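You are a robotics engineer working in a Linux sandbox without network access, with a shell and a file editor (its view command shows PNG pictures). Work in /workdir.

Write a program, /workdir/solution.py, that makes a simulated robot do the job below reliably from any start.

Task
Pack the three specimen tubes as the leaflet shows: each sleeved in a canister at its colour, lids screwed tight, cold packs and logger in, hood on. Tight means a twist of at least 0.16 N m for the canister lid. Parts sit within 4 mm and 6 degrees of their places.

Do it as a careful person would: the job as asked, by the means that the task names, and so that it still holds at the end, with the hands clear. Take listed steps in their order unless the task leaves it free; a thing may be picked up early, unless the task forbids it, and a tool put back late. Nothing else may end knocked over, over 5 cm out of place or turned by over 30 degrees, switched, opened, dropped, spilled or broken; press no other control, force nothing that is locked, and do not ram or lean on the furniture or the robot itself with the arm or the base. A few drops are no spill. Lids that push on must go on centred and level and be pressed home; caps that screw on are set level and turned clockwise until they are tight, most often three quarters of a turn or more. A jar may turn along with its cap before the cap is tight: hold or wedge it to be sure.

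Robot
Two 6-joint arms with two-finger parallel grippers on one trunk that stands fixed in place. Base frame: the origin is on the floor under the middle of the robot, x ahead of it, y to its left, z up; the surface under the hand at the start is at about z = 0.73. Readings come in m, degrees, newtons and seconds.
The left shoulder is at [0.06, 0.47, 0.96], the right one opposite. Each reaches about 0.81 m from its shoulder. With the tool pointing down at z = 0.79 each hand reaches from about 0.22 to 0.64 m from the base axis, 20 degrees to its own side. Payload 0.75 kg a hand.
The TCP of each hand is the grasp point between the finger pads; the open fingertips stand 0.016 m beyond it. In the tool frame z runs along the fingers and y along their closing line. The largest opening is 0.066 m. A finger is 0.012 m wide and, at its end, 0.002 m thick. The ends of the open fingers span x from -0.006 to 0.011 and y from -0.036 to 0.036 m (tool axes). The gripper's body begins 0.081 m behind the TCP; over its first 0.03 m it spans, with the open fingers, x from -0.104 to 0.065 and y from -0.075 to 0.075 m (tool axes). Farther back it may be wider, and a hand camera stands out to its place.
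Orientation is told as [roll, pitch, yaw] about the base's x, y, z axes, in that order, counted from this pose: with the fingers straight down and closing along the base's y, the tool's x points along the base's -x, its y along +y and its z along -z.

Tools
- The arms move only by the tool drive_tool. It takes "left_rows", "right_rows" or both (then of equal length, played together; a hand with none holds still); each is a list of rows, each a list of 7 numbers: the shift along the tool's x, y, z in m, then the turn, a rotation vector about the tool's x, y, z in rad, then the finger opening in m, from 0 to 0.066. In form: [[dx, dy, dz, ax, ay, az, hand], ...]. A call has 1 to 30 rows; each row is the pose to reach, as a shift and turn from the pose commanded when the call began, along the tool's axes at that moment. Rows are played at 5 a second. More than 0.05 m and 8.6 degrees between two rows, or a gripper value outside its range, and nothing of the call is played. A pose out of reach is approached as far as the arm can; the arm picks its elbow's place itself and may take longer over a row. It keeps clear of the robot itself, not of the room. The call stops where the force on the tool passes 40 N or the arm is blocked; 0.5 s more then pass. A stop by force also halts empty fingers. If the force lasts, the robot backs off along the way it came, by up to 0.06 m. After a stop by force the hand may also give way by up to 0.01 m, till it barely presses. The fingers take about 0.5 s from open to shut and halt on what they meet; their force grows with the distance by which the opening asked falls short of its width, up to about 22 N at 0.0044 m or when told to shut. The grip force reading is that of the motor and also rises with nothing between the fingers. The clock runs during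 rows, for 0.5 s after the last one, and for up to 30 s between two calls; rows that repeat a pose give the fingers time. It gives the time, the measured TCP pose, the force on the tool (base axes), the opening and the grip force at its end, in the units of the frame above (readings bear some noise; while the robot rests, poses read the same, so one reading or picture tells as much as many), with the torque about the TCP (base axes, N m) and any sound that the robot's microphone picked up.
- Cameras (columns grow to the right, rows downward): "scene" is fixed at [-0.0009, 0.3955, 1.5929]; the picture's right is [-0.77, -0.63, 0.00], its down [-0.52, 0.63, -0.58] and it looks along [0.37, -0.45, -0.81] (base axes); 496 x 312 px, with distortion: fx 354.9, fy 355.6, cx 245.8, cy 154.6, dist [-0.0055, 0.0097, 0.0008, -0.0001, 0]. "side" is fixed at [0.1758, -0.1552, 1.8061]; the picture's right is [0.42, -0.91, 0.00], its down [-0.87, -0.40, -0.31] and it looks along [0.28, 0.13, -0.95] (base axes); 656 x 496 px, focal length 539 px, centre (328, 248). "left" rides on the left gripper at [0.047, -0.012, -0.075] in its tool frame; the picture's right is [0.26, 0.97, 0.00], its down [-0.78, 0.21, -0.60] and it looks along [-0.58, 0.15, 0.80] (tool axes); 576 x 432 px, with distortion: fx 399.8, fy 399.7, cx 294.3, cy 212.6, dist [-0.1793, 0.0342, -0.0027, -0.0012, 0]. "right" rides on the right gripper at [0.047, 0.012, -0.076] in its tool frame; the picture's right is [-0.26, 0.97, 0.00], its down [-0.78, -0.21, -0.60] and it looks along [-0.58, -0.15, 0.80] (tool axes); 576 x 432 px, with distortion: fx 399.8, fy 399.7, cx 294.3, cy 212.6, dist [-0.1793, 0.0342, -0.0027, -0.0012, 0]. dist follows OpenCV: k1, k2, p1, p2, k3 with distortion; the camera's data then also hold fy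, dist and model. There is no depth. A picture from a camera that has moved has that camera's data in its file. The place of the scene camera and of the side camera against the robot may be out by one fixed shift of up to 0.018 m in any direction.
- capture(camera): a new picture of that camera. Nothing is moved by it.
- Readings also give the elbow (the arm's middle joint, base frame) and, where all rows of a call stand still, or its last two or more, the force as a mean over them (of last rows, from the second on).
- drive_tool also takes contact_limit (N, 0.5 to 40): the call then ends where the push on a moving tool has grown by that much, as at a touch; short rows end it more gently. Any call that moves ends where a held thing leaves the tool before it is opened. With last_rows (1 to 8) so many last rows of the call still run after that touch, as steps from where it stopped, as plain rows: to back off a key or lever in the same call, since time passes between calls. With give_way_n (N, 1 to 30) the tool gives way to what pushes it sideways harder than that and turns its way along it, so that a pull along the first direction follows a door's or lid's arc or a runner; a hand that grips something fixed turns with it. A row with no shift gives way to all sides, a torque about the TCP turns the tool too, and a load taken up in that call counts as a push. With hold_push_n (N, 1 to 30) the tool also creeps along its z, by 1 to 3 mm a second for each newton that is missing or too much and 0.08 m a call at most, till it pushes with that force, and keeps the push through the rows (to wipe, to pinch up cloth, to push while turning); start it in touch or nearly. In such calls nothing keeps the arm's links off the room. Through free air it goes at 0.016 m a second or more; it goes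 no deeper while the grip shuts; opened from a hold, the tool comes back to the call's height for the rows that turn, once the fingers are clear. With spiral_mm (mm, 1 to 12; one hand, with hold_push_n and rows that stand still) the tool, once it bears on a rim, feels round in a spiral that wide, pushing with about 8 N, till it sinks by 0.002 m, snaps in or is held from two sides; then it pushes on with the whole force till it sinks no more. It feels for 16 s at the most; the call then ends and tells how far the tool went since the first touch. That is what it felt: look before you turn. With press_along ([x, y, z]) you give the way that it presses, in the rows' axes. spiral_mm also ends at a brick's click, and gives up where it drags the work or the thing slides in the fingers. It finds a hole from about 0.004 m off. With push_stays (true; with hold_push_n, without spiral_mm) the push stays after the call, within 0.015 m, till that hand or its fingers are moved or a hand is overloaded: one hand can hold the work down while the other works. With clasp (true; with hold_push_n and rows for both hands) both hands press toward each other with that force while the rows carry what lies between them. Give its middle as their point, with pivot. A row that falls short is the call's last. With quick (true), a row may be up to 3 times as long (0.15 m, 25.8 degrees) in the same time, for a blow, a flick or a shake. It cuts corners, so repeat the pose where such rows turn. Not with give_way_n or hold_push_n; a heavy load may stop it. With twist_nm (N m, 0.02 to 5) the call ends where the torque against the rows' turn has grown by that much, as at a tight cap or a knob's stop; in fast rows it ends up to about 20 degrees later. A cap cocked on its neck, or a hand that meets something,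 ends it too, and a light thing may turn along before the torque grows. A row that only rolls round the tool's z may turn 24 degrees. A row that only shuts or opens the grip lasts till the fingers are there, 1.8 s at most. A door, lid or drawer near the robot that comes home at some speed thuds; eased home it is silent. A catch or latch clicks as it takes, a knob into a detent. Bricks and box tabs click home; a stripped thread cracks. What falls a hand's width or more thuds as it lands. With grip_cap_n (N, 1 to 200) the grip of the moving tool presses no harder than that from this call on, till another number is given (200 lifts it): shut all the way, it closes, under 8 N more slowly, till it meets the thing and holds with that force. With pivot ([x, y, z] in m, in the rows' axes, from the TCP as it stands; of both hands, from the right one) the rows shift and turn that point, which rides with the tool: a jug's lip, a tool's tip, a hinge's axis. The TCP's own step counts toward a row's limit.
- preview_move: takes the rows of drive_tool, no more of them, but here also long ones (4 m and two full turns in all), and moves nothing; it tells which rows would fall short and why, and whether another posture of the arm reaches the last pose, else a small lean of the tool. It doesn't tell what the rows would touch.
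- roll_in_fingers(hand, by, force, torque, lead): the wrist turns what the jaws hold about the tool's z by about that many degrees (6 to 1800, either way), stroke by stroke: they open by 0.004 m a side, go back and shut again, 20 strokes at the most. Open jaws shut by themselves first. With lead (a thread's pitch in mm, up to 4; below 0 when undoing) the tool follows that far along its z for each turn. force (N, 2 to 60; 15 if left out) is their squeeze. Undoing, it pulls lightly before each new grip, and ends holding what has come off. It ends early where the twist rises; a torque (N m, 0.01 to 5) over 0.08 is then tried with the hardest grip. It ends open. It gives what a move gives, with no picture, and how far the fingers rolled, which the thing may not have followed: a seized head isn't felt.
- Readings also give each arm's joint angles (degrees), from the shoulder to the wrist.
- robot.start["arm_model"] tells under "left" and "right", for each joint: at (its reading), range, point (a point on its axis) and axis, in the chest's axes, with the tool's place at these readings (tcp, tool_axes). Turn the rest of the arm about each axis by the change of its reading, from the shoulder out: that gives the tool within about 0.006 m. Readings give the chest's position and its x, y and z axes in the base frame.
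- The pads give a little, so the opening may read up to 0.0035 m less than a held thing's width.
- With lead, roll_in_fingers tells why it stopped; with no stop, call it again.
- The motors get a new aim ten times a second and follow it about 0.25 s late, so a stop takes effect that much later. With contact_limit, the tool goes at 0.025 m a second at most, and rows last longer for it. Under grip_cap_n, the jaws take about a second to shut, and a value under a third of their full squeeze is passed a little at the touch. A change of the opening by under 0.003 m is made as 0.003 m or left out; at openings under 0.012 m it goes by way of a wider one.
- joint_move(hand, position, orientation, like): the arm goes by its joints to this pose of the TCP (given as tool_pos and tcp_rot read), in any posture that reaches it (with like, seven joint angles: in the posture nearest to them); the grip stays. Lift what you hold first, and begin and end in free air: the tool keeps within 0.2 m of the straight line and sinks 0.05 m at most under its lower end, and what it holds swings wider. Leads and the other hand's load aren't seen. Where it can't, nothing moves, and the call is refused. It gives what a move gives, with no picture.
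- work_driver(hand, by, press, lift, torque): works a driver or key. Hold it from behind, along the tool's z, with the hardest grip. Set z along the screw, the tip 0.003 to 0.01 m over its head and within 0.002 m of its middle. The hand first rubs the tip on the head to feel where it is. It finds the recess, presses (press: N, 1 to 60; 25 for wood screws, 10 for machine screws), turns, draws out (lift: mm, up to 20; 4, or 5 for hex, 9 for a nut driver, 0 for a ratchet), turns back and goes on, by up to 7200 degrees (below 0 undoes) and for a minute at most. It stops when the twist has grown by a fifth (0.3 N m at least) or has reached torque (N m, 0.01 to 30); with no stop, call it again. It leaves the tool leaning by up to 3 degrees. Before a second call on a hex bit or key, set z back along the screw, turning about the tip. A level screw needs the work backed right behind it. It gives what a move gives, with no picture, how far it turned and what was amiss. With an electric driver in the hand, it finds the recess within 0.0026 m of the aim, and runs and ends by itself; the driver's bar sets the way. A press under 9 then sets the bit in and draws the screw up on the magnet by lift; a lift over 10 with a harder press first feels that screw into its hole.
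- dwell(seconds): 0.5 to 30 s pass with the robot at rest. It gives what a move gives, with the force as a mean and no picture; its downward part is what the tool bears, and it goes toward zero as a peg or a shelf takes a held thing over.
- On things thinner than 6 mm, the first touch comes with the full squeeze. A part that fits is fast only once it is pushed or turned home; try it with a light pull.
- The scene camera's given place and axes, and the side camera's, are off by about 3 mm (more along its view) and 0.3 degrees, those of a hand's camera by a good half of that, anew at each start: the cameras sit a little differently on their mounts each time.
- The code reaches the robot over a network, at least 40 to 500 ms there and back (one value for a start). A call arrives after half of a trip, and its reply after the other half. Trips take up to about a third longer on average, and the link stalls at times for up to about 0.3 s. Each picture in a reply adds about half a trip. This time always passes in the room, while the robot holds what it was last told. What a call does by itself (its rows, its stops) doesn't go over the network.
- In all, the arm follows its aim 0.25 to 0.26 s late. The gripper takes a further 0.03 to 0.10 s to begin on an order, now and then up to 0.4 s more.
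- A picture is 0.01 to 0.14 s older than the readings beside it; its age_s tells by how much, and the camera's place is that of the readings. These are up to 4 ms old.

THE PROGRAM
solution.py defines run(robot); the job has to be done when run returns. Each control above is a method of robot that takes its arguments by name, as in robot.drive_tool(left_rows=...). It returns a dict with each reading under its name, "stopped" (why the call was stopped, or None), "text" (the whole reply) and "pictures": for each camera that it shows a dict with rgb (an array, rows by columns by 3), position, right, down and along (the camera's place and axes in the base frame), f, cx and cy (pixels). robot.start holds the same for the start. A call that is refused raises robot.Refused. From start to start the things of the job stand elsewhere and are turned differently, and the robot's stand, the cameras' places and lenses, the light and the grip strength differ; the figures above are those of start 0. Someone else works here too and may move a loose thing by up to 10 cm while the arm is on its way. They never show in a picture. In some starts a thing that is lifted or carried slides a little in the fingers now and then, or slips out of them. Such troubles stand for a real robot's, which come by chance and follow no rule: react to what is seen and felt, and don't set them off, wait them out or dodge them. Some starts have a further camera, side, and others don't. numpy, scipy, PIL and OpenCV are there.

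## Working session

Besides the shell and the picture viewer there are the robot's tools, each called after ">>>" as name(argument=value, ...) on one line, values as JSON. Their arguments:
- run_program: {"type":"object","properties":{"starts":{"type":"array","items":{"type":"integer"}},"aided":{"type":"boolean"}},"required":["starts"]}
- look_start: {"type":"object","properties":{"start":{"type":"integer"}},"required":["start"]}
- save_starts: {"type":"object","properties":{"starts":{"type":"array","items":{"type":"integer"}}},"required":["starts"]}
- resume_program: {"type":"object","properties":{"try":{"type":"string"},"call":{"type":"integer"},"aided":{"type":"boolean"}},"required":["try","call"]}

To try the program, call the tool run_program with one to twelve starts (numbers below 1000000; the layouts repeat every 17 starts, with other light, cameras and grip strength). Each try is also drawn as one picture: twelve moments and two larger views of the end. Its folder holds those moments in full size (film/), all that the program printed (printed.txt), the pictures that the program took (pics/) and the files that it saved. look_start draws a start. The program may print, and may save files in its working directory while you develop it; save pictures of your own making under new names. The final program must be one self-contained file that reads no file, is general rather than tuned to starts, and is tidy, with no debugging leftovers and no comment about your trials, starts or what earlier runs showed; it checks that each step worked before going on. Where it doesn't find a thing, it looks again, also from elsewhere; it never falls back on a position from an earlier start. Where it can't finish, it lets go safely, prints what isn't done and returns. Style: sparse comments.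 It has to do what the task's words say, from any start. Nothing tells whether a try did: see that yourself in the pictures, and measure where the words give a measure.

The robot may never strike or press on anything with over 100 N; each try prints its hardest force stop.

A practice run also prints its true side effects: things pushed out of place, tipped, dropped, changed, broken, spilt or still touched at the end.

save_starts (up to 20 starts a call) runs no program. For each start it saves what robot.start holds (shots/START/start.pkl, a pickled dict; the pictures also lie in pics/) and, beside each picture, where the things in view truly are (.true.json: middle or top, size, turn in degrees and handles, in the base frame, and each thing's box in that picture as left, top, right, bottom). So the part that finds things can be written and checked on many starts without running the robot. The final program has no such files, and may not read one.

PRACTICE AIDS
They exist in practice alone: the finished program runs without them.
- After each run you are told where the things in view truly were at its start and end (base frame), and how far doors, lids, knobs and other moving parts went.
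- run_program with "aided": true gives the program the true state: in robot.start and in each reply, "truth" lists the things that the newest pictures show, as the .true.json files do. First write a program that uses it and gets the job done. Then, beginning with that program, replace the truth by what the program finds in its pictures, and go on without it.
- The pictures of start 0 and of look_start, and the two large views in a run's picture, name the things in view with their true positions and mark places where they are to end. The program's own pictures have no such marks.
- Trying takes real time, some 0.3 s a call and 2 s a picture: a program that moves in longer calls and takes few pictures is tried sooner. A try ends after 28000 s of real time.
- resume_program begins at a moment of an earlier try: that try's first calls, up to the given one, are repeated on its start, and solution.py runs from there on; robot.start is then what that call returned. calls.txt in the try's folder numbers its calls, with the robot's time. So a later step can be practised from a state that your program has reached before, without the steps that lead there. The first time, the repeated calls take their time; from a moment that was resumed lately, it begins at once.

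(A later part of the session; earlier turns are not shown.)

>>> run_program(starts=[37,35,41,44,45,47,50,52,54,56,60,63], aided=true)

```text
start 37: the program ran to its end; ended at 1892 s after 694 calls; force stops 0; side effects: none; picture: runs/019_start37/film.png
truly, at the start (base frame, m): square canister middle [0.461, 0.318, 0.769], turned 161.0 degrees; absorbent sleeve middle [0.562, 0.362, 0.747], turned 177.0 degrees; red capped specimen tube middle [0.61, 0.17, 0.786], turned -90.0 degrees; square canister middle [0.437, 0.205, 0.771], turned -72.0 degrees; absorbent sleeve middle [0.505, 0.216, 0.776], turned -25.0 degrees; yellow capped specimen tube middle [0.61, 0.09, 0.786], turned -90.0 degrees; square canister middle [0.457, 0.123, 0.771], turned 124.0 degrees; absorbent sleeve middle [0.535, 0.09, 0.776], turned -90.0 degrees; green capped specimen tube middle [0.61, 0.25, 0.786], turned -90.0 degrees; slim cold pack middle [0.409, -0.598, 0.739], turned -157.0 degrees; slim cold pack middle [0.352, -0.347, 0.775], turned -90.0 degrees; slim cold pack middle [0.408, -0.463, 0.775], turned -90.0 degrees; slim cold pack middle [0.408, -0.347, 0.775], turned -90.0 degrees; temperature logger middle [0.35, -0.18, 0.776], turned -90.0 degrees; shipper hood middle [0.545, -0.415, 0.801], turned -90.0 degrees; canister lid middle [0.329, 0.273, 0.763], turned 132.0 degrees
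truly, at the end (base frame, m): square canister middle [0.506, -0.042, 0.787], turned 1.0 degrees; absorbent sleeve middle [0.506, -0.043, 0.796], turned 90.0 degrees; red capped specimen tube middle [0.506, -0.044, 0.808], turned -120.0 degrees; square canister middle [0.506, -0.12, 0.787], turned 91.0 degrees; absorbent sleeve middle [0.505, -0.12, 0.796], turned -60.0 degrees; yellow capped specimen tube middle [0.505, -0.12, 0.808], turned -92.0 degrees; square canister middle [0.505, -0.198, 0.787], turned -1.0 degrees; absorbent sleeve middle [0.506, -0.197, 0.796], turned -135.0 degrees; green capped specimen tube middle [0.505, -0.197, 0.808], turned -151.0 degrees; slim cold pack middle [0.563, -0.058, 0.787], turned -90.0 degrees; slim cold pack middle [0.447, -0.182, 0.787], turned -91.0 degrees; slim cold pack middle [0.448, -0.058, 0.787], turned 90.0 degrees; slim cold pack middle [0.562, -0.183, 0.787], turned -90.0 degrees; shipper hood middle [0.505, -0.121, 0.837], turned -90.0 degrees; canister lid middle [0.506, -0.042, 0.832], turned -31.0 degrees; canister lid middle [0.506, -0.12, 0.832], turned -39.0 degrees
Packed: all steps are done.
cpu 249 setbacks 0

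start 35: the program ran to its end; ended at 1915 s after 661 calls; force stops 0; side effects: none; picture: runs/019_start35/film.png
truly, at the start (base frame, m): square canister middle [0.5, 0.329, 0.767], turned 108.0 degrees; absorbent sleeve middle [0.535, 0.25, 0.776], turned -90.0 degrees; red capped specimen tube middle [0.61, 0.17, 0.786], turned -90.0 degrees; square canister middle [0.455, 0.17, 0.771], turned -90.0 degrees; absorbent sleeve middle [0.553, 0.168, 0.776], turned 4.0 degrees; yellow capped specimen tube middle [0.61, 0.09, 0.786], turned -90.0 degrees; square canister middle [0.464, 0.087, 0.771], turned 100.0 degrees; absorbent sleeve middle [0.552, 0.057, 0.776], turned -161.0 degrees; green capped specimen tube middle [0.61, 0.25, 0.786], turned -90.0 degrees; slim cold pack middle [0.27, -0.537, 0.739], turned -92.0 degrees; slim cold pack middle [0.352, -0.347, 0.775], turned -90.0 degrees; slim cold pack middle [0.408, -0.463, 0.775], turned -90.0 degrees; slim cold pack middle [0.408, -0.347, 0.775], turned -90.0 degrees; temperature logger middle [0.35, -0.18, 0.776], turned -90.0 degrees; shipper hood middle [0.545, -0.415, 0.801], turned -90.0 degrees; canister lid middle [0.403, 0.325, 0.76], turned -33.0 degrees
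truly, at the end (base frame, m): square canister middle [0.505, -0.042, 0.787], turned 90.0 degrees; absorbent sleeve middle [0.505, -0.042, 0.796], turned -74.0 degrees; red capped specimen tube middle [0.504, -0.042, 0.808], turned -108.0 degrees; square canister middle [0.505, -0.12, 0.787], turned 91.0 degrees; absorbent sleeve middle [0.504, -0.119, 0.796], turned -35.0 degrees; yellow capped specimen tube middle [0.504, -0.119, 0.808], turned -175.0 degrees; square canister middle [0.505, -0.197, 0.787], turned -1.0 degrees; absorbent sleeve middle [0.505, -0.197, 0.796], turned 130.0 degrees; green capped specimen tube middle [0.506, -0.197, 0.808], turned -152.0 degrees; slim cold pack middle [0.563, -0.057, 0.787], turned 90.0 degrees; slim cold pack middle [0.562, -0.183, 0.787], turned -90.0 degrees; slim cold pack middle [0.449, -0.056, 0.787], turned -90.0 degrees; shipper hood middle [0.505, -0.12, 0.837], turned -90.0 degrees; canister lid middle [0.505, -0.042, 0.832], turned -152.0 degrees; canister lid middle [0.505, -0.12, 0.832], turned -92.0 degrees; canister lid middle [0.505, -0.197, 0.832], turned -62.0 degrees
Packed: all steps are done.
cpu 249 setbacks 0

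start 41: the program ran to its end; ended at 1624 s after 630 calls; force stops 0; side effects: none; picture: runs/019_start41/film.png
truly, at the start (base frame, m): square canister middle [0.467, 0.438, 0.771], turned 22.0 degrees; absorbent sleeve middle [0.547, 0.405, 0.776], turned -118.0 degrees; red capped specimen tube middle [0.61, 0.32, 0.786], turned -90.0 degrees; square canister middle [0.455, 0.32, 0.771], turned -90.0 degrees; absorbent sleeve middle [0.519, 0.314, 0.776], turned -83.0 degrees; yellow capped specimen tube middle [0.61, 0.24, 0.786], turned -90.0 degrees; square canister middle [0.474, 0.215, 0.771], turned -112.0 degrees; absorbent sleeve middle [0.562, 0.221, 0.776], turned 147.0 degrees; green capped specimen tube middle [0.61, 0.4, 0.786], turned -90.0 degrees; slim cold pack middle [0.379, -0.384, 0.771], turned 6.0 degrees; slim cold pack middle [0.312, -0.24, 0.771], turned -89.0 degrees; slim cold pack middle [0.408, -0.313, 0.775], turned -90.0 degrees; slim cold pack middle [0.408, -0.197, 0.775], turned -90.0 degrees; temperature logger middle [0.35, -0.03, 0.776], turned -90.0 degrees; shipper hood middle [0.545, -0.265, 0.801], turned -90.0 degrees; canister lid middle [0.323, 0.391, 0.763], turned -161.0 degrees
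truly, at the end (base frame, m): square canister middle [0.505, 0.108, 0.787], turned 2.0 degrees; absorbent sleeve middle [0.504, 0.107, 0.796], turned -146.0 degrees; red capped specimen tube middle [0.505, 0.107, 0.808], turned -119.0 degrees; square canister middle [0.504, 0.03, 0.787], turned 180.0 degrees; absorbent sleeve middle [0.504, 0.03, 0.796], turned -97.0 degrees; yellow capped specimen tube middle [0.504, 0.029, 0.808], turned -121.0 degrees; square canister middle [0.504, -0.049, 0.787], turned 90.0 degrees; absorbent sleeve middle [0.505, -0.049, 0.796], turned 87.0 degrees; green capped specimen tube middle [0.506, -0.049, 0.808], turned -105.0 degrees; slim cold pack middle [0.562, -0.034, 0.787], turned 90.0 degrees; slim cold pack middle [0.448, -0.034, 0.787], turned -91.0 degrees; slim cold pack middle [0.561, 0.092, 0.787], turned 90.0 degrees; slim cold pack middle [0.447, 0.092, 0.787], turned -90.0 degrees; temperature logger middle [0.448, 0.029, 0.788], turned -90.0 degrees; shipper hood middle [0.506, 0.03, 0.837], turned -90.0 degrees; canister lid middle [0.505, 0.108, 0.832], turned -145.0 degrees
Packed: all steps are done.
cpu 222 setbacks 0

start 44: the program ran to its end; ended at 1652 s after 622 calls; force stops 0; side effects: none; picture: runs/019_start44/film.png
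truly, at the start (base frame, m): square canister middle [0.461, 0.37, 0.771], turned 142.0 degrees; absorbent sleeve middle [0.535, 0.35, 0.776], turned -90.0 degrees; red capped specimen tube middle [0.61, 0.27, 0.786], turned -90.0 degrees; square canister middle [0.438, 0.287, 0.771], turned -112.0 degrees; absorbent sleeve middle [0.535, 0.27, 0.776], turned -90.0 degrees; yellow capped specimen tube middle [0.61, 0.19, 0.786], turned -90.0 degrees; square canister middle [0.455, 0.19, 0.771], turned -90.0 degrees; absorbent sleeve middle [0.552, 0.215, 0.776], turned -121.0 degrees; green capped specimen tube middle [0.61, 0.35, 0.786], turned -90.0 degrees; slim cold pack middle [0.321, -0.424, 0.771], turned 126.0 degrees; slim cold pack middle [0.316, -0.252, 0.771], turned -79.0 degrees; slim cold pack middle [0.408, -0.363, 0.775], turned -90.0 degrees; slim cold pack middle [0.408, -0.247, 0.775], turned -90.0 degrees; temperature logger middle [0.35, -0.08, 0.776], turned -90.0 degrees; shipper hood middle [0.545, -0.315, 0.801], turned -90.0 degrees; canister lid middle [0.348, 0.359, 0.763], turned 56.0 degrees
truly, at the end (base frame, m): square canister middle [0.506, 0.058, 0.787], turned -179.0 degrees; absorbent sleeve middle [0.506, 0.058, 0.796], turned -120.0 degrees; red capped specimen tube middle [0.507, 0.058, 0.808], turned -120.0 degrees; square canister middle [0.506, -0.021, 0.787], turned -90.0 degrees; absorbent sleeve middle [0.507, -0.021, 0.796], turned -134.0 degrees; yellow capped specimen tube middle [0.507, -0.021, 0.808], turned -104.0 degrees; square canister middle [0.505, -0.099, 0.787], turned 90.0 degrees; absorbent sleeve middle [0.505, -0.099, 0.796], turned 178.0 degrees; green capped specimen tube middle [0.505,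 -0.098, 0.808], turned -54.0 degrees; slim cold pack middle [0.448, -0.082, 0.787], turned -91.0 degrees; slim cold pack middle [0.562, -0.084, 0.787], turned 90.0 degrees; slim cold pack middle [0.449, 0.043, 0.787], turned -91.0 degrees; slim cold pack middle [0.564, 0.041, 0.787], turned -90.0 degrees; temperature logger middle [0.448, -0.021, 0.788], turned -90.0 degrees; shipper hood middle [0.506, -0.02, 0.837], turned -90.0 degrees; canister lid middle [0.506, 0.058, 0.832], turned 72.0 degrees
Packed: all steps are done.
cpu 175 setbacks 0

start 45: the program ran to its end; ended at 1848 s after 650 calls; force stops 0; side effects: none; picture: runs/019_start45/film.png
truly, at the start (base frame, m): square canister middle [0.505, 0.3, 0.771], turned -90.0 degrees; absorbent sleeve middle [0.58, 0.348, 0.776], turned 3.0 degrees; red capped specimen tube middle [0.66, 0.22, 0.786], turned -90.0 degrees; square canister middle [0.505, 0.22, 0.771], turned -90.0 degrees; absorbent sleeve middle [0.567, 0.216, 0.776], turned 13.0 degrees; yellow capped specimen tube middle [0.66, 0.14, 0.786], turned -90.0 degrees; square canister middle [0.511, 0.148, 0.771], turned -4.0 degrees; absorbent sleeve middle [0.578, 0.162, 0.776], turned -2.0 degrees; green capped specimen tube middle [0.66, 0.3, 0.786], turned -90.0 degrees; slim cold pack middle [0.415, -0.516, 0.763], turned 175.0 degrees; slim cold pack middle [0.402, -0.297, 0.775], turned -90.0 degrees; slim cold pack middle [0.458, -0.413, 0.775], turned -90.0 degrees; slim cold pack middle [0.458, -0.297, 0.775], turned -90.0 degrees; temperature logger middle [0.4, -0.13, 0.776], turned -90.0 degrees; shipper hood middle [0.595, -0.365, 0.801], turned -90.0 degrees; canister lid middle [0.363, 0.29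, 0.763], turned 80.0 degrees
truly, at the end (base frame, m): square canister middle [0.555, 0.008, 0.787], turned -179.0 degrees; absorbent sleeve middle [0.555, 0.008, 0.796], turned 2.0 degrees; red capped specimen tube middle [0.556, 0.007, 0.808], turned -104.0 degrees; square canister middle [0.554, -0.07, 0.787], turned 89.0 degrees; absorbent sleeve middle [0.555, -0.07, 0.796], turned 70.0 degrees; yellow capped specimen tube middle [0.556, -0.07, 0.808], turned -76.0 degrees; square canister middle [0.555, -0.147, 0.787], turned 180.0 degrees; absorbent sleeve middle [0.556, -0.147, 0.796], turned -33.0 degrees; green capped specimen tube middle [0.556, -0.147, 0.808], turned -92.0 degrees; slim cold pack middle [0.497, -0.133, 0.787], turned -90.0 degrees; slim cold pack middle [0.611, -0.134, 0.787], turned -89.0 degrees; slim cold pack middle [0.612, -0.007, 0.787], turned -90.0 degrees; slim cold pack middle [0.498, -0.007, 0.787], turned -90.0 degrees; temperature logger middle [0.498, -0.069, 0.788], turned -90.0 degrees; shipper hood middle [0.554, -0.07, 0.837], turned -90.0 degrees; canister lid middle [0.555, 0.008, 0.832], turned 142.0 degrees
Packed: all steps are done.
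cpu 189 setbacks 0

start 47: the program ran to its end; ended at 1600 s after 596 calls; force stops 0; side effects: none; picture: runs/019_start47/film.png
truly, at the start (base frame, m): square canister middle [0.455, 0.3, 0.771], turned -90.0 degrees; absorbent sleeve middle [0.549, 0.284, 0.776], turned -170.0 degrees; red capped specimen tube middle [0.61, 0.22, 0.786], turned -90.0 degrees; square canister middle [0.462, 0.21, 0.771], turned -43.0 degrees; absorbent sleeve middle [0.535, 0.22, 0.776], turned -90.0 degrees; yellow capped specimen tube middle [0.61, 0.14, 0.786], turned -90.0 degrees; square canister middle [0.455, 0.14, 0.771], turned -90.0 degrees; absorbent sleeve middle [0.54, 0.115, 0.776], turned -160.0 degrees; green capped specimen tube middle [0.61, 0.3, 0.786], turned -90.0 degrees; slim cold pack middle [0.352, -0.413, 0.775], turned -90.0 degrees; slim cold pack middle [0.352, -0.297, 0.775], turned -90.0 degrees; slim cold pack middle [0.408, -0.413, 0.775], turned -90.0 degrees; slim cold pack middle [0.408, -0.297, 0.775], turned -90.0 degrees; temperature logger middle [0.35, -0.13, 0.776], turned -90.0 degrees; shipper hood middle [0.545, -0.365, 0.801], turned -90.0 degrees; canister lid middle [0.353, 0.3, 0.763], turned 159.0 degrees
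truly, at the end (base frame, m): square canister middle [0.505, 0.009, 0.787], turned -90.0 degrees; absorbent sleeve middle [0.505, 0.009, 0.796], turned 176.0 degrees; red capped specimen tube middle [0.504, 0.009, 0.808], turned -105.0 degrees; square canister middle [0.505, -0.069, 0.787], turned -89.0 degrees; absorbent sleeve middle [0.505, -0.069, 0.796], turned -76.0 degrees; yellow capped specimen tube middle [0.505, -0.069, 0.808], turned -77.0 degrees; square canister middle [0.504, -0.147, 0.787], turned 180.0 degrees; absorbent sleeve middle [0.504, -0.147, 0.796], turned 128.0 degrees; green capped specimen tube middle [0.503, -0.148, 0.808], turned -58.0 degrees; slim cold pack middle [0.562, -0.131, 0.787], turned 90.0 degrees; slim cold pack middle [0.562, -0.007, 0.787], turned 90.0 degrees; slim cold pack middle [0.448, -0.007, 0.787], turned -90.0 degrees; slim cold pack middle [0.408, -0.297, 0.775], turned -90.0 degrees; temperature logger middle [0.35, -0.13, 0.776], turned -90.0 degrees; shipper hood middle [0.545, -0.365, 0.801], turned -90.0 degrees; canister lid middle [0.505, 0.009, 0.832], turned -155.0 degrees
Stopped (no cold pack can be brought). Not done: cold packs in, logger in, hood on.
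cpu 360 setbacks 8

start 50: the program ran to its end; ended at 1672 s after 677 calls; force stops 0; side effects: none; picture: runs/019_start50/film.png
truly, at the start (base frame, m): square canister middle [0.505, 0.35, 0.771], turned -90.0 degrees; absorbent sleeve middle [0.57, 0.366, 0.776], turned -106.0 degrees; red capped specimen tube middle [0.66, 0.27, 0.786], turned -90.0 degrees; square canister middle [0.505, 0.27, 0.771], turned -90.0 degrees; absorbent sleeve middle [0.599, 0.26, 0.776], turned -59.0 degrees; yellow capped specimen tube middle [0.66, 0.19, 0.786], turned -90.0 degrees; square canister middle [0.505, 0.19, 0.771], turned -90.0 degrees; absorbent sleeve middle [0.566, 0.148, 0.776], turned 96.0 degrees; green capped specimen tube middle [0.66, 0.35, 0.786], turned -90.0 degrees; slim cold pack middle [0.402, -0.363, 0.775], turned -90.0 degrees; slim cold pack middle [0.402, -0.247, 0.775], turned -90.0 degrees; slim cold pack middle [0.458, -0.363, 0.775], turned -90.0 degrees; slim cold pack middle [0.458, -0.247, 0.775], turned -90.0 degrees; temperature logger middle [0.4, -0.08, 0.776], turned -90.0 degrees; shipper hood middle [0.595, -0.315, 0.801], turned -90.0 degrees; canister lid middle [0.42, 0.35, 0.763], turned -90.0 degrees
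truly, at the end (base frame, m): square canister middle [0.556, 0.059, 0.787], turned -90.0 degrees; absorbent sleeve middle [0.556, 0.06, 0.796], turned -123.0 degrees; red capped specimen tube middle [0.556, 0.06, 0.808], turned -107.0 degrees; square canister middle [0.556, -0.019, 0.787], turned 90.0 degrees; absorbent sleeve middle [0.557, -0.019, 0.796], turned -55.0 degrees; yellow capped specimen tube middle [0.557, -0.019, 0.808], turned -85.0 degrees; square canister middle [0.555, -0.098, 0.787], turned 90.0 degrees; absorbent sleeve middle [0.555, -0.099, 0.796], turned 51.0 degrees; green capped specimen tube middle [0.556, -0.099, 0.808], turned -59.0 degrees; slim cold pack middle [0.499, 0.044, 0.787], turned 90.0 degrees; slim cold pack middle [0.498, -0.082, 0.787], turned -90.0 degrees; slim cold pack middle [0.613, -0.083, 0.787], turned -90.0 degrees; slim cold pack middle [0.613, 0.042, 0.787], turned 90.0 degrees; temperature logger middle [0.498, -0.02, 0.788], turned -90.0 degrees; shipper hood middle [0.556, -0.019, 0.837], turned -90.0 degrees; canister lid middle [0.556, 0.059, 0.832], turned -74.0 degrees
Packed: all steps are done.
cpu 211 setbacks 0

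start 52: the program ran to its end; ended at 2002 s after 691 calls; force stops 0; side effects: none; picture: runs/019_start52/film.png
truly, at the start (base frame, m): square canister middle [0.5, 0.329, 0.767], turned 108.0 degrees; absorbent sleeve middle [0.535, 0.25, 0.776], turned -90.0 degrees; red capped specimen tube middle [0.61, 0.17, 0.786], turned -90.0 degrees; square canister middle [0.455, 0.17, 0.771], turned -90.0 degrees; absorbent sleeve middle [0.553, 0.168, 0.776], turned 4.0 degrees; yellow capped specimen tube middle [0.61, 0.09, 0.786], turned -90.0 degrees; square canister middle [0.464, 0.087, 0.771], turned 100.0 degrees; absorbent sleeve middle [0.552, 0.057, 0.776], turned -161.0 degrees; green capped specimen tube middle [0.61, 0.25, 0.786], turned -90.0 degrees; slim cold pack middle [0.271, -0.536, 0.739], turned -92.0 degrees; slim cold pack middle [0.352, -0.347, 0.775], turned -90.0 degrees; slim cold pack middle [0.408, -0.463, 0.775], turned -90.0 degrees; slim cold pack middle [0.408, -0.347, 0.775], turned -90.0 degrees; temperature logger middle [0.35, -0.18, 0.776], turned -90.0 degrees; shipper hood middle [0.545, -0.415, 0.801], turned -90.0 degrees; canister lid middle [0.403, 0.325, 0.76], turned -33.0 degrees
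truly, at the end (base frame, m): square canister middle [0.505, -0.041, 0.787], turned 90.0 degrees; absorbent sleeve middle [0.505, -0.042, 0.796], turned -75.0 degrees; red capped specimen tube middle [0.504, -0.042, 0.808], turned -104.0 degrees; square canister middle [0.505, -0.12, 0.787], turned 90.0 degrees; absorbent sleeve middle [0.505, -0.119, 0.796], turned -56.0 degrees; yellow capped specimen tube middle [0.504, -0.119, 0.808], turned -87.0 degrees; square canister middle [0.504, -0.198, 0.787], turned 1.0 degrees; absorbent sleeve middle [0.505, -0.198, 0.796], turned 126.0 degrees; green capped specimen tube middle [0.505, -0.198, 0.808], turned -163.0 degrees; slim cold pack middle [0.561, -0.058, 0.787], turned -90.0 degrees; slim cold pack middle [0.447, -0.058, 0.787], turned -90.0 degrees; slim cold pack middle [0.447, -0.183, 0.787], turned -91.0 degrees; slim cold pack middle [0.562, -0.183, 0.787], turned -90.0 degrees; temperature logger middle [0.448, -0.119, 0.788], turned -90.0 degrees; shipper hood middle [0.504, -0.12, 0.837], turned -90.0 degrees; canister lid middle [0.505, -0.041, 0.832], turned 134.0 degrees
Packed: all steps are done.
cpu 294 setbacks 0

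start 54: the program ran to its end; ended at 2894 s after 944 calls; force stops 1, the hardest at 40 N; side effects: none; picture: runs/019_start54/film.png
truly, at the start (base frame, m): square canister middle [0.462, 0.318, 0.769], turned 161.0 degrees; absorbent sleeve middle [0.562, 0.362, 0.747], turned 177.0 degrees; red capped specimen tube middle [0.61, 0.17, 0.786], turned -90.0 degrees; square canister middle [0.437, 0.205, 0.771], turned -73.0 degrees; absorbent sleeve middle [0.505, 0.216, 0.776], turned -26.0 degrees; yellow capped specimen tube middle [0.61, 0.09, 0.786], turned -90.0 degrees; square canister middle [0.457, 0.123, 0.771], turned 124.0 degrees; absorbent sleeve middle [0.535, 0.09, 0.776], turned -90.0 degrees; green capped specimen tube middle [0.61, 0.25, 0.786], turned -90.0 degrees; slim cold pack middle [0.408, -0.599, 0.739], turned -157.0 degrees; slim cold pack middle [0.352, -0.347, 0.775], turned -90.0 degrees; slim cold pack middle [0.408, -0.463, 0.775], turned -90.0 degrees; slim cold pack middle [0.408, -0.347, 0.775], turned -90.0 degrees; temperature logger middle [0.35, -0.18, 0.776], turned -90.0 degrees; shipper hood middle [0.545, -0.415, 0.801], turned -90.0 degrees; canister lid middle [0.329, 0.273, 0.763], turned 132.0 degrees
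truly, at the end (base frame, m): square canister middle [0.504, -0.043, 0.787], turned 1.0 degrees; absorbent sleeve middle [0.505, -0.043, 0.796], turned 78.0 degrees; red capped specimen tube middle [0.506, -0.043, 0.808], turned -107.0 degrees; square canister middle [0.504, -0.121, 0.787], turned 92.0 degrees; absorbent sleeve middle [0.504, -0.12, 0.796], turned 28.0 degrees; yellow capped specimen tube middle [0.504, -0.12, 0.808], turned -87.0 degrees; square canister middle [0.504, -0.199, 0.787], turned 2.0 degrees; absorbent sleeve middle [0.505, -0.198, 0.796], turned -134.0 degrees; green capped specimen tube middle [0.504, -0.198, 0.808], turned -164.0 degrees; slim cold pack middle [0.397, -0.382, 0.776], turned -90.0 degrees; slim cold pack middle [0.447, -0.058, 0.787], turned 90.0 degrees; slim cold pack middle [0.562, -0.057, 0.787], turned 90.0 degrees; slim cold pack middle [0.426, -0.347, 0.769], turned -90.0 degrees; temperature logger middle [0.35, -0.18, 0.776], turned -90.0 degrees; shipper hood middle [0.549, -0.415, 0.801], turned -91.0 degrees; canister lid middle [0.504, -0.043, 0.832], turned -96.0 degrees
Stopped (no room to push the cold pack). Not done: cold packs in, logger in, hood on.
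cpu 691 setbacks 18

start 56: the program ran to its end; ended at 1721 s after 693 calls; force stops 0; side effects: none; picture: runs/019_start56/film.png
truly, at the start (base frame, m): square canister middle [0.455, 0.35, 0.771], turned -90.0 degrees; absorbent sleeve middle [0.535, 0.35, 0.776], turned -90.0 degrees; red capped specimen tube middle [0.61, 0.27, 0.786], turned -90.0 degrees; square canister middle [0.455, 0.27, 0.771], turned -90.0 degrees; absorbent sleeve middle [0.535, 0.27, 0.776], turned -90.0 degrees; yellow capped specimen tube middle [0.61, 0.19, 0.786], turned -90.0 degrees; square canister middle [0.455, 0.19, 0.771], turned -90.0 degrees; absorbent sleeve middle [0.535, 0.19, 0.776], turned -90.0 degrees; green capped specimen tube middle [0.61, 0.35, 0.786], turned -90.0 degrees; slim cold pack middle [0.272, -0.341, 0.739], turned -90.0 degrees; slim cold pack middle [0.352, -0.247, 0.775], turned -90.0 degrees; slim cold pack middle [0.395, -0.497, 0.739], turned 14.0 degrees; slim cold pack middle [0.408, -0.247, 0.775], turned -90.0 degrees; temperature logger middle [0.35, -0.08, 0.776], turned -90.0 degrees; shipper hood middle [0.574, -0.327, 0.801], turned -89.0 degrees; canister lid middle [0.323, 0.364, 0.763], turned 1.0 degrees
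truly, at the end (base frame, m): square canister middle [0.505, 0.059, 0.787], turned -90.0 degrees; absorbent sleeve middle [0.505, 0.059, 0.796], turned -122.0 degrees; red capped specimen tube middle [0.505, 0.06, 0.808], turned -129.0 degrees; square canister middle [0.505, -0.019, 0.787], turned 90.0 degrees; absorbent sleeve middle [0.504, -0.019, 0.796], turned -91.0 degrees; yellow capped specimen tube middle [0.505, -0.019, 0.808], turned -107.0 degrees; square canister middle [0.505, -0.097, 0.787], turned 179.0 degrees; absorbent sleeve middle [0.506, -0.098, 0.796], turned -160.0 degrees; green capped specimen tube middle [0.506, -0.099, 0.808], turned -46.0 degrees; slim cold pack middle [0.562, 0.042, 0.787], turned 91.0 degrees; slim cold pack middle [0.447, -0.083, 0.787], turned 90.0 degrees; slim cold pack middle [0.448, 0.043, 0.787], turned 90.0 degrees; slim cold pack middle [0.563, -0.082, 0.787], turned 90.0 degrees; temperature logger middle [0.448, -0.019, 0.788], turned -90.0 degrees; shipper hood middle [0.505, -0.02, 0.837], turned -90.0 degrees; canister lid middle [0.505, 0.059, 0.832], turned 30.0 degrees
Packed: all steps are done.
cpu 213 setbacks 1

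start 60: the program ran to its end; ended at 3400 s after 1242 calls; force stops 0; side effects: none; picture: runs/019_start60/film.png
truly, at the start (base frame, m): square canister middle [0.471, 0.305, 0.771], turned 24.0 degrees; absorbent sleeve middle [0.553, 0.311, 0.776], turned -36.0 degrees; red capped specimen tube middle [0.61, 0.22, 0.786], turned -90.0 degrees; square canister middle [0.455, 0.22, 0.771], turned -90.0 degrees; absorbent sleeve middle [0.522, 0.212, 0.776], turned -146.0 degrees; yellow capped specimen tube middle [0.61, 0.14, 0.786], turned -90.0 degrees; square canister middle [0.46, 0.11, 0.771], turned -32.0 degrees; absorbent sleeve middle [0.553, 0.109, 0.776], turned -38.0 degrees; green capped specimen tube middle [0.61, 0.3, 0.786], turned -90.0 degrees; slim cold pack middle [0.264, -0.432, 0.739], turned 76.0 degrees; slim cold pack middle [0.352, -0.297, 0.775], turned -90.0 degrees; slim cold pack middle [0.408, -0.413, 0.775], turned -90.0 degrees; slim cold pack middle [0.408, -0.297, 0.775], turned -90.0 degrees; temperature logger middle [0.35, -0.13, 0.776], turned -90.0 degrees; shipper hood middle [0.545, -0.365, 0.801], turned -90.0 degrees; canister lid middle [0.349, 0.327, 0.763], turned -141.0 degrees
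truly, at the end (base frame, m): square canister middle [0.505, 0.009, 0.787], turned -90.0 degrees; absorbent sleeve middle [0.505, 0.01, 0.796], turned -65.0 degrees; red capped specimen tube middle [0.505, 0.009, 0.808], turned -102.0 degrees; square canister middle [0.505, -0.07, 0.787], turned 91.0 degrees; absorbent sleeve middle [0.504, -0.07, 0.796], turned -125.0 degrees; yellow capped specimen tube middle [0.505, -0.07, 0.808], turned -76.0 degrees; square canister middle [0.505, -0.147, 0.787], turned -91.0 degrees; absorbent sleeve middle [0.505, -0.147, 0.796], turned -114.0 degrees; green capped specimen tube middle [0.504, -0.147, 0.808], turned 143.0 degrees; slim cold pack middle [0.561, -0.007, 0.787], turned -90.0 degrees; slim cold pack middle [0.562, -0.132, 0.787], turned 90.0 degrees; slim cold pack middle [0.447, -0.006, 0.787], turned -90.0 degrees; slim cold pack middle [0.45, -0.335, 0.756], turned -91.0 degrees; temperature logger middle [0.35, -0.13, 0.776], turned -90.0 degrees; shipper hood middle [0.577, -0.365, 0.801], turned -90.0 degrees; canister lid middle [0.505, 0.009, 0.832], turned 144.0 degrees
Stopped (no cold pack is to be seen). Not done: cold packs in, logger in, hood on.
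cpu 650 setbacks 9

start 63: the program ran to its end; ended at 1542 s after 628 calls; force stops 0; side effects: none; picture: runs/019_start63/film.png
truly, at the start (base frame, m): square canister middle [0.482, 0.44, 0.771], turned -153.0 degrees; absorbent sleeve middle [0.593, 0.502, 0.748], turned -3.0 degrees; red capped specimen tube middle [0.61, 0.32, 0.786], turned -90.0 degrees; square canister middle [0.455, 0.32, 0.771], turned -90.0 degrees; absorbent sleeve middle [0.535, 0.32, 0.776], turned -90.0 degrees; yellow capped specimen tube middle [0.61, 0.24, 0.786], turned -90.0 degrees; square canister middle [0.457, 0.213, 0.771], turned -134.0 degrees; absorbent sleeve middle [0.548, 0.227, 0.776], turned 88.0 degrees; green capped specimen tube middle [0.61, 0.4, 0.786], turned -90.0 degrees; slim cold pack middle [0.377, -0.447, 0.739], turned 28.0 degrees; slim cold pack middle [0.352, -0.197, 0.775], turned -90.0 degrees; slim cold pack middle [0.408, -0.313, 0.775], turned -90.0 degrees; slim cold pack middle [0.408, -0.197, 0.775], turned -90.0 degrees; temperature logger middle [0.35, -0.03, 0.776], turned -90.0 degrees; shipper hood middle [0.545, -0.265, 0.801], turned -90.0 degrees; canister lid middle [0.375, 0.432, 0.763], turned 22.0 degrees
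truly, at the end (base frame, m): square canister middle [0.506, 0.109, 0.787], turned -179.0 degrees; absorbent sleeve middle [0.507, 0.11, 0.796], turned -6.0 degrees; red capped specimen tube middle [0.507, 0.11, 0.808], turned -116.0 degrees; square canister middle [0.505, 0.032, 0.787], turned -90.0 degrees; absorbent sleeve middle [0.505, 0.032, 0.796], turned -88.0 degrees; yellow capped specimen tube middle [0.506, 0.031, 0.808], turned -102.0 degrees; square canister middle [0.506, -0.047, 0.787], turned 91.0 degrees; absorbent sleeve middle [0.505, -0.047, 0.796], turned 40.0 degrees; green capped specimen tube middle [0.505, -0.047, 0.808], turned -152.0 degrees; slim cold pack middle [0.563, 0.093, 0.787], turned 90.0 degrees; slim cold pack middle [0.448, 0.095, 0.787], turned -90.0 degrees; slim cold pack middle [0.449, -0.032, 0.787], turned -91.0 degrees; slim cold pack middle [0.563, -0.031, 0.787], turned 90.0 degrees; temperature logger middle [0.449, 0.031, 0.788], turned -90.0 degrees; shipper hood middle [0.507, 0.032, 0.837], turned -90.0 degrees; canister lid middle [0.506, 0.109, 0.832], turned -21.0 degrees
Packed: all steps are done.
cpu 179 setbacks 1
```

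```bash
cd /workdir; cat n.sh; python mv.py 019; grep -n "STEP cold" runs/019_start47/notes.txt; awk '/STEP cold/{f=1} f' runs/019_start47/notes.txt | grep -v "^servo\|^move\|^#.*drive_tool $\|^settle" | cut -c1-220 | tail -120
```

```text
#!/bin/bash
grep -v '^#\|^servo\|^seed\|^homes\|flip\|^calib\|^move\|^found\|^settle\|^at grip' /workdir/runs/$1/notes.txt | sed 's/  */ /g'
019_start54 768 slim cold pack [-135. -264.   57.] -> [-120. -265.   56.] d 15 dyaw 1.0 hand end [366, 47] begin [366, 85]
019_start54 773 slim cold pack [ -97. -227.   45.] -> [ -91. -227.   46.] d 6 dyaw 0.0 hand end [331, 64] begin [331, 110]
019_start54 778 slim cold pack [-136. -264.   57.] -> [-120. -264.   56.] d 16 dyaw 0.0 hand end [366, 52] begin [366, 86]
019_start54 788 slim cold pack [-136. -262.   57.] -> [-120. -262.   56.] d 16 dyaw 1.0 hand end [365, 47] begin [365, 76]
019_start56 74 square canister [-50. 210.  41.] -> [-113.  218.   41.] d 64 dyaw -3.0 hand end [80, 648] begin [235, 648]
019_start60 498 slim cold pack [-240. -363.    9.] -> [-246. -362.    9.] d 6 dyaw 0.0 hand end [519, 21] begin [519, 80]
019_start60 627 shipper hood [  46. -295.   71.] -> [  72. -295.   71.] d 26 dyaw 0.0 hand end [891, 146] begin [891, 146]
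019_start63 50 square canister [-48. 183.  41.] -> [-20. 172.  41.] d 30 dyaw 0.0 hand end [74, 740] begin [236, 740]
1086:STEP cold packs in
STEP cold packs in
#497 capture right
#499 capture right
seed cold pack [0. 0. 1.] 0.79 0.49 (-96.5 -227.5 45.0 | yaw 89.9 tilt 0.0)
seed cold pack [-0. -0. -1.] 0.68 0.51 (-96.5 -227.5 45.0 | yaw 89.9 tilt 180.0)
  flip 0.4 [np.float64(0.4)]
seed cold pack [1. 0. 0.] 0.62 0.4 (-98.7 -227.6 53.4 | yaw -98.8 tilt 90.0)
seed cold pack [-0. -0. -1.] 0.52 0.22 (-96.7 -209.3 45.0 | yaw 90.9 tilt 175.1)
seed cold pack [0. 0. 1.] 0.51 0.0 (-94.8 -206.4 40.6 | yaw 90.3 tilt 2.2)
  flip 0.28 [np.float64(0.27)]
seed cold pack [1. 0. 0.] 0.51 0.28 (-98.3 -212.7 49.5 | yaw -16.1 tilt 90.0)
seed cold pack [0. 0. 1.] 0.5 0.0 (-95.5 -242.3 43.0 | yaw 89.3 tilt 2.8)
seed cold pack [-0. -0. -1.] 0.45 0.29 (-96.0 -233.7 41.0 | yaw 89.9 tilt 180.0)
seed cold pack [0. 0. 1.] 0.4 0.0 (-117.5 -235.9 43.1 | yaw 138.3 tilt 8.2)
  flip 0.24 [np.float64(0.2)]
seed cold pack [1. 0. 0.] 0.37 0.24 (-98.5 -256.6 49.5 | yaw 17.8 tilt 90.0)
seed cold pack [0. 0. 1.] 0.36 0.0 (-117.7 -215.3 40.3 | yaw 41.1 tilt 6.4)
  reconsider [('(-93.7 -228.3 45.8 | yaw 89.4 tilt 171.7)', np.float64(0.58)), ('(-96.5 -227.5 45.0 | yaw 89.9 tilt 180.0)', np.float64(0.51))]
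inspect cold pack ('(-93.7 -228.3 45.8 | yaw 89.4 tilt 171.7)', np.float64(0.58))
plan cold pack 5.6  meet
#501 capture right
pick cold pack right 0.72 85 [ 0.4  0.3  0.8  0.2 -0.1  0. ] (-152.5 -227.0 45.9 | yaw -90.1 tilt 0.2) tilt 14
at grip [ 1.   0.4  0.5  0.1 -0.2  0.1] [ 2.2  2.5 -1.3]
grasp cold pack 17.4
#505 capture right
measure cold pack 1 0.63 47 [ 0.1 -0.6  0.2 -0.7  0.1  0.1] (-152.2 -229.2 72.5 | yaw -90.2 tilt 0.6)
plan cold pack 5.4 held meet
#506 joint_move 
#513 capture left
#514 capture right
measure cold pack 2 0.63 111 [ 3.2 -0.7 -3.9  0.7 -0.4  1.1] (-193.8 6.9 211.8 | yaw -176.6 tilt 13.6)
grasp cold pack 17.0
  gave 32 [-0.1  0.3 -1.2]
#519 capture left
#520 capture right
measure cold pack 2 0.53 109 [ 0.5 -0.3 -3.7  0.2  4.2 -0.6] (-192.0 6.2 209.5 | yaw -177.0 tilt 9.4)
plan cold pack 1.3 held goal
put cold pack left 2 (57.0 63.0 57.0 | yaw 90.0 tilt 0.0) rise 0 tilt 53
#525 capture left
#526 capture right
measure cold pack 2 0.68 155 [ 0.2  3.4  6.6 -4.1 -0.5 -0. ] (56.5 65.9 111.6 | yaw 90.0 tilt 3.7)
#528 capture left
#529 capture right
measure cold pack 2 0.67 152 [-0.   0.1 -0.1  0.1 -0.1 -0.2] (57.0 62.3 104.8 | yaw 89.7 tilt 0.5)
  down to 22 miss [-0.24 -0.33  1.68] [ 9.4 -5.2 -2.9] None
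  down to 0 miss [-0.13 -1.12 -0.43] [-0.3 -1.  -0.7] None
#537 capture left
#538 capture right
left cold pack 0.71 84 [ 0.4  0.3  0.4  0.3 -0.7 -0.4]
plan cold pack 3.2  goal
#541 capture right
pick cold pack right 0.44 78 [-1.   1.9  0.3  0.  -0.   1.9] (-96.2 -342.4 45.3 | yaw -89.9 tilt 0.1) tilt 14
at grip [ 0.  -0.7 -0.3 -0.1 -0.1 -0.1] [ 2.3 -1.3 -0.4]
grasp cold pack 17.0
#545 capture right
measure cold pack 1 0.32 80 [-0.1  0.6  0.1  0.2  0.5  0.1] (-99.4 -342.7 72.2 | yaw -89.7 tilt 0.8)
plan cold pack 1.8 held goal
put cold pack right 2 (-57.0 63.0 77.0 | yaw -90.0 tilt 0.0) rise 20 tilt 14
#550 capture right
#551 capture left
measure cold pack 2 0.53 193 [-0.7 -1.6  1.1 -0.3 -0.1 -0.2] (-56.5 60.4 105.1 | yaw -90.5 tilt 0.2)
  down to 22 miss [-1.4  -3.33 -9.03] [-2.9 -2.6  5.3] None
#555 capture right
#556 capture left
measure cold pack 2 0.56 194 [-0.3  0.   0.2  0.2  0.2 -0. ] (-56.3 61.9 102.1 | yaw -90.1 tilt 0.4)
  down to 22 miss [-0.84 -3.34 -9.23] [-2.9 -2.9  2.4] None
  down to 22 miss [-0.36 -2.75 -9.97] [-1.4 -0.1  3.3] None
  down to 22 miss [-0.    1.31 -1.92] [ 3.7  2.9 -1.3] None
  down to 20 miss [ 0.85  0.34 -0.37] [-0.5  1.4 -1.4] None
#569 capture right
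#570 capture left
left cold pack 0.67 161 [ 0.3 -0.1  0.2  0.1 -0.5  0.3]
plan cold pack 4.4  goal
#572 capture right
pick cold pack right 0.73 71 [-1.3  0.9  0.7  0.1 -0.2 -0.7] (-152.9 -342.8 45.7 | yaw -90.0 tilt 0.2) tilt 28
at grip [-0.2 -0.2  0.6  0.1  0.1 -0.3] [ 0.5  0.3 -0.8]
grasp cold pack 17.0
#576 capture right
measure cold pack 1 0.71 45 [-0.4 -0.5  0.5 -0.4 -0.1 -0.2] (-157.5 -345.2 73.3 | yaw -90.5 tilt 0.7)
plan cold pack 3.5 held goal
put cold pack right 2 (57.0 -63.0 73.0 | yaw 90.0 tilt 0.0) rise 16 tilt 28
#581 capture right
#582 capture left
measure cold pack 2 0.66 97 [-0.5 -0.2 -0.6  0.1  0.   0.1] (57.4 -63.9 105.9 | yaw 90.3 tilt 0.2)
  down to 22 miss [-0.94  0.31 -0.75] [ 4.   1.8 -1.9] None
  down to 16 miss [-0.26 -0.33 -0.58] [ 5.   3.4 -0.1] None
#588 capture right
#589 capture left
left cold pack 0.7 103 [ 0.2  0.1 -0.5 -0.2  0.4  0.3]
SETBACK no cold pack can be brought 
#591 capture right
#593 capture right
seed cold pack [0. 0. 1.] 0.84 0.55 (-96.8 -227.6 45.0 | yaw 89.8 tilt 0.0)
  flip 0.43 [np.float64(0.44)]
seed cold pack [1. 0. 0.] 0.69 0.44 (-99.8 -226.7 53.3 | yaw -1.8 tilt 90.0)
seed cold pack [0. 0. 1.] 0.65 0.24 (-93.9 -207.2 44.5 | yaw 91.3 tilt 7.9)
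seed cold pack [-0. -0. -1.] 0.65 0.54 (-96.7 -227.6 45.0 | yaw 89.9 tilt 180.0)
seed cold pack [0. 0. 1.] 0.58 0.0 (-94.4 -242.7 42.1 | yaw 88.9 tilt 4.8)
  flip 0.31 [np.float64(0.24)]
seed cold pack [1. 0. 0.] 0.53 0.31 (-99.1 -207.0 49.5 | yaw -20.3 tilt 90.0)
seed cold pack [-0. -0. -1.] 0.49 0.23 (-96.1 -241.2 41.0 | yaw 89.9 tilt 180.0)
  flip 0.27 [np.float64(0.36)]
seed cold pack [1. 0. 0.] 0.47 0.36 (-99.1 -237.4 49.4 | yaw -7.9 tilt 90.0)
seed cold pack [0. 0. 1.] 0.39 0.0 (-112.9 -220.7 40.6 | yaw 61.8 tilt 4.4)
seed cold pack [1. 0. 0.] 0.38 0.0 (-118.6 -215.4 47.2 | yaw -93.1 tilt 91.1)
seed cold pack [0. 0. 1.] 0.34 0.0 (-120.8 -246.4 40.0 | yaw 35.6 tilt 3.9)
  reconsider [('(-97.4 -228.3 45.4 | yaw 88.9 tilt 174.0)', np.float64(0.62)), ('(-96.8 -227.6 45.0 | yaw 89.8 tilt 0.0)', np.float64(0.55))]
inspect cold pack ('(-97.4 -228.3 45.4 | yaw 88.9 tilt 174.0)', np.float64(0.62))
SETBACK no cold pack can be brought 
SETBACK no cold pack can be brought 
SETBACK no cold pack can be brought 
SETBACK no cold pack can be brought 
SETBACK no cold pack can be brought 
SETBACK no cold pack can be brought 
SETBACK no cold pack can be brought 
```

```bash
cd /workdir && grep -n "cold pack" runs/019_start47/notes.txt | head -30 | cut -c1-200; cat pv.py; python pv.py 019_start47 497 499 591 593
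```

```text
104:homes cold pack [(np.float64(0.56), np.float64(0.68)), (np.float64(0.53), np.float64(0.7)), (np.float64(0.48), np.float64(0.66)), (np.float64(0.56), np.float64(0.7))]
105:found cold pack (-152.9 -227.3 45.0 | yaw -90.1 tilt 0.0) 0.56
106:found cold pack (-95.1 -344.3 45.0 | yaw -91.7 tilt 0.0) 0.56
107:found cold pack (-151.7 -343.7 45.0 | yaw -89.3 tilt 0.1) 0.53
156:seed cold pack [0. 0. 1.] 0.82 0.37 (-92.1 -227.1 50.3 | yaw 90.7 tilt 7.3)
157:seed cold pack [0. 0. 1.] 0.59 0.22 (-97.5 -242.0 41.0 | yaw 87.5 tilt 0.0)
158:seed cold pack [0. 0. 1.] 0.56 0.0 (-94.5 -203.8 45.1 | yaw 94.5 tilt 7.9)
159:seed cold pack [0. 0. 1.] 0.48 0.21 (-94.7 -265.2 44.8 | yaw 86.0 tilt 9.9)
160:seed cold pack [0. 0. 1.] 0.45 0.0 (-110.0 -221.1 41.9 | yaw 73.8 tilt 3.1)
162:seed cold pack [1. 0. 0.] 0.66 0.3 (-93.2 -221.0 45.6 | yaw 151.8 tilt 85.8)
163:seed cold pack [-0. -0. -1.] 0.66 0.4 (-92.1 -225.9 50.3 | yaw 91.6 tilt 169.2)
165:seed cold pack [1. 0. 0.] 0.58 0.32 (-96.2 -234.0 49.4 | yaw -147.2 tilt 90.0)
167:seed cold pack [1. 0. 0.] 0.53 0.26 (-97.7 -212.6 49.5 | yaw 157.6 tilt 90.0)
168:seed cold pack [-0. -0. -1.] 0.53 0.22 (-98.5 -239.3 42.1 | yaw 87.7 tilt 172.2)
169:seed cold pack [-0. -0. -1.] 0.49 0.0 (-94.7 -204.6 45.7 | yaw 90.5 tilt 175.7)
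170:seed cold pack [0. 1. 0.] 0.43 0.0 (-97.3 -215.4 17.8 | yaw 93.3 tilt 82.8)
171:seed cold pack [0. 1. 0.] 0.41 0.0 (-95.5 -179.4 11.3 | yaw 91.3 tilt 83.5)
172:seed cold pack [-0. -0. -1.] 0.4 0.0 (-109.9 -220.4 41.3 | yaw 67.1 tilt 169.1)
173:found cold pack (-92.1 -225.9 50.3 | yaw 91.6 tilt 169.2) 0.4
1086:STEP cold packs in
1095:seed cold pack [0. 0. 1.] 0.79 0.49 (-96.5 -227.5 45.0 | yaw 89.9 tilt 0.0)
1096:seed cold pack [-0. -0. -1.] 0.68 0.51 (-96.5 -227.5 45.0 | yaw 89.9 tilt 180.0)
1098:seed cold pack [1. 0. 0.] 0.62 0.4 (-98.7 -227.6 53.4 | yaw -98.8 tilt 90.0)
1099:seed cold pack [-0. -0. -1.] 0.52 0.22 (-96.7 -209.3 45.0 | yaw 90.9 tilt 175.1)
1100:seed cold pack [0. 0. 1.] 0.51 0.0 (-94.8 -206.4 40.6 | yaw 90.3 tilt 2.2)
1102:seed cold pack [1. 0. 0.] 0.51 0.28 (-98.3 -212.7 49.5 | yaw -16.1 tilt 90.0)
1103:seed cold pack [0. 0. 1.] 0.5 0.0 (-95.5 -242.3 43.0 | yaw 89.3 tilt 2.8)
1104:seed cold pack [-0. -0. -1.] 0.45 0.29 (-96.0 -233.7 41.0 | yaw 89.9 tilt 180.0)
1105:seed cold pack [0. 0. 1.] 0.4 0.0 (-117.5 -235.9 43.1 | yaw 138.3 tilt 8.2)
1107:seed cold pack [1. 0. 0.] 0.37 0.24 (-98.5 -256.6 49.5 | yaw 17.8 tilt 90.0)
# pv.py folder call...: pictures of capture calls, tiled
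import sys,glob,pickle,cv2,numpy as np
f='runs/'+sys.argv[1]; st,log=pickle.load(open(f+'/log.pkl','rb'))
files=sorted(glob.glob(f+'/pics/*.png'),key=lambda x:int(x.split('/')[-1].split('_')[0])); files=[x for x in files if not x.split('/')[-1].startswith('000_')]
F=dict(zip([i+1 for i,l in enumerate(log) if l[0]=='capture'],files)); ims=[]
for k in map(int,sys.argv[2:]):
    im=cv2.imread(F[k]); im=(255*(im/255.)**.7).astype(np.uint8); cv2.putText(im,str(k),(5,25),0,.8,(0,255,255),2); ims.append(im)
c=2 if len(ims) in(2,4) else 3 if len(ims)>1 else 1
while len(ims)%c: ims.append(0*ims[0])
im=np.vstack([np.hstack(ims[i:i+c]) for i in range(0,len(ims),c)])
if c==3: im=cv2.resize(im,None,fx=.8,fy=.8,interpolation=cv2.INTER_AREA)
cv2.imwrite('o.png',im)
```

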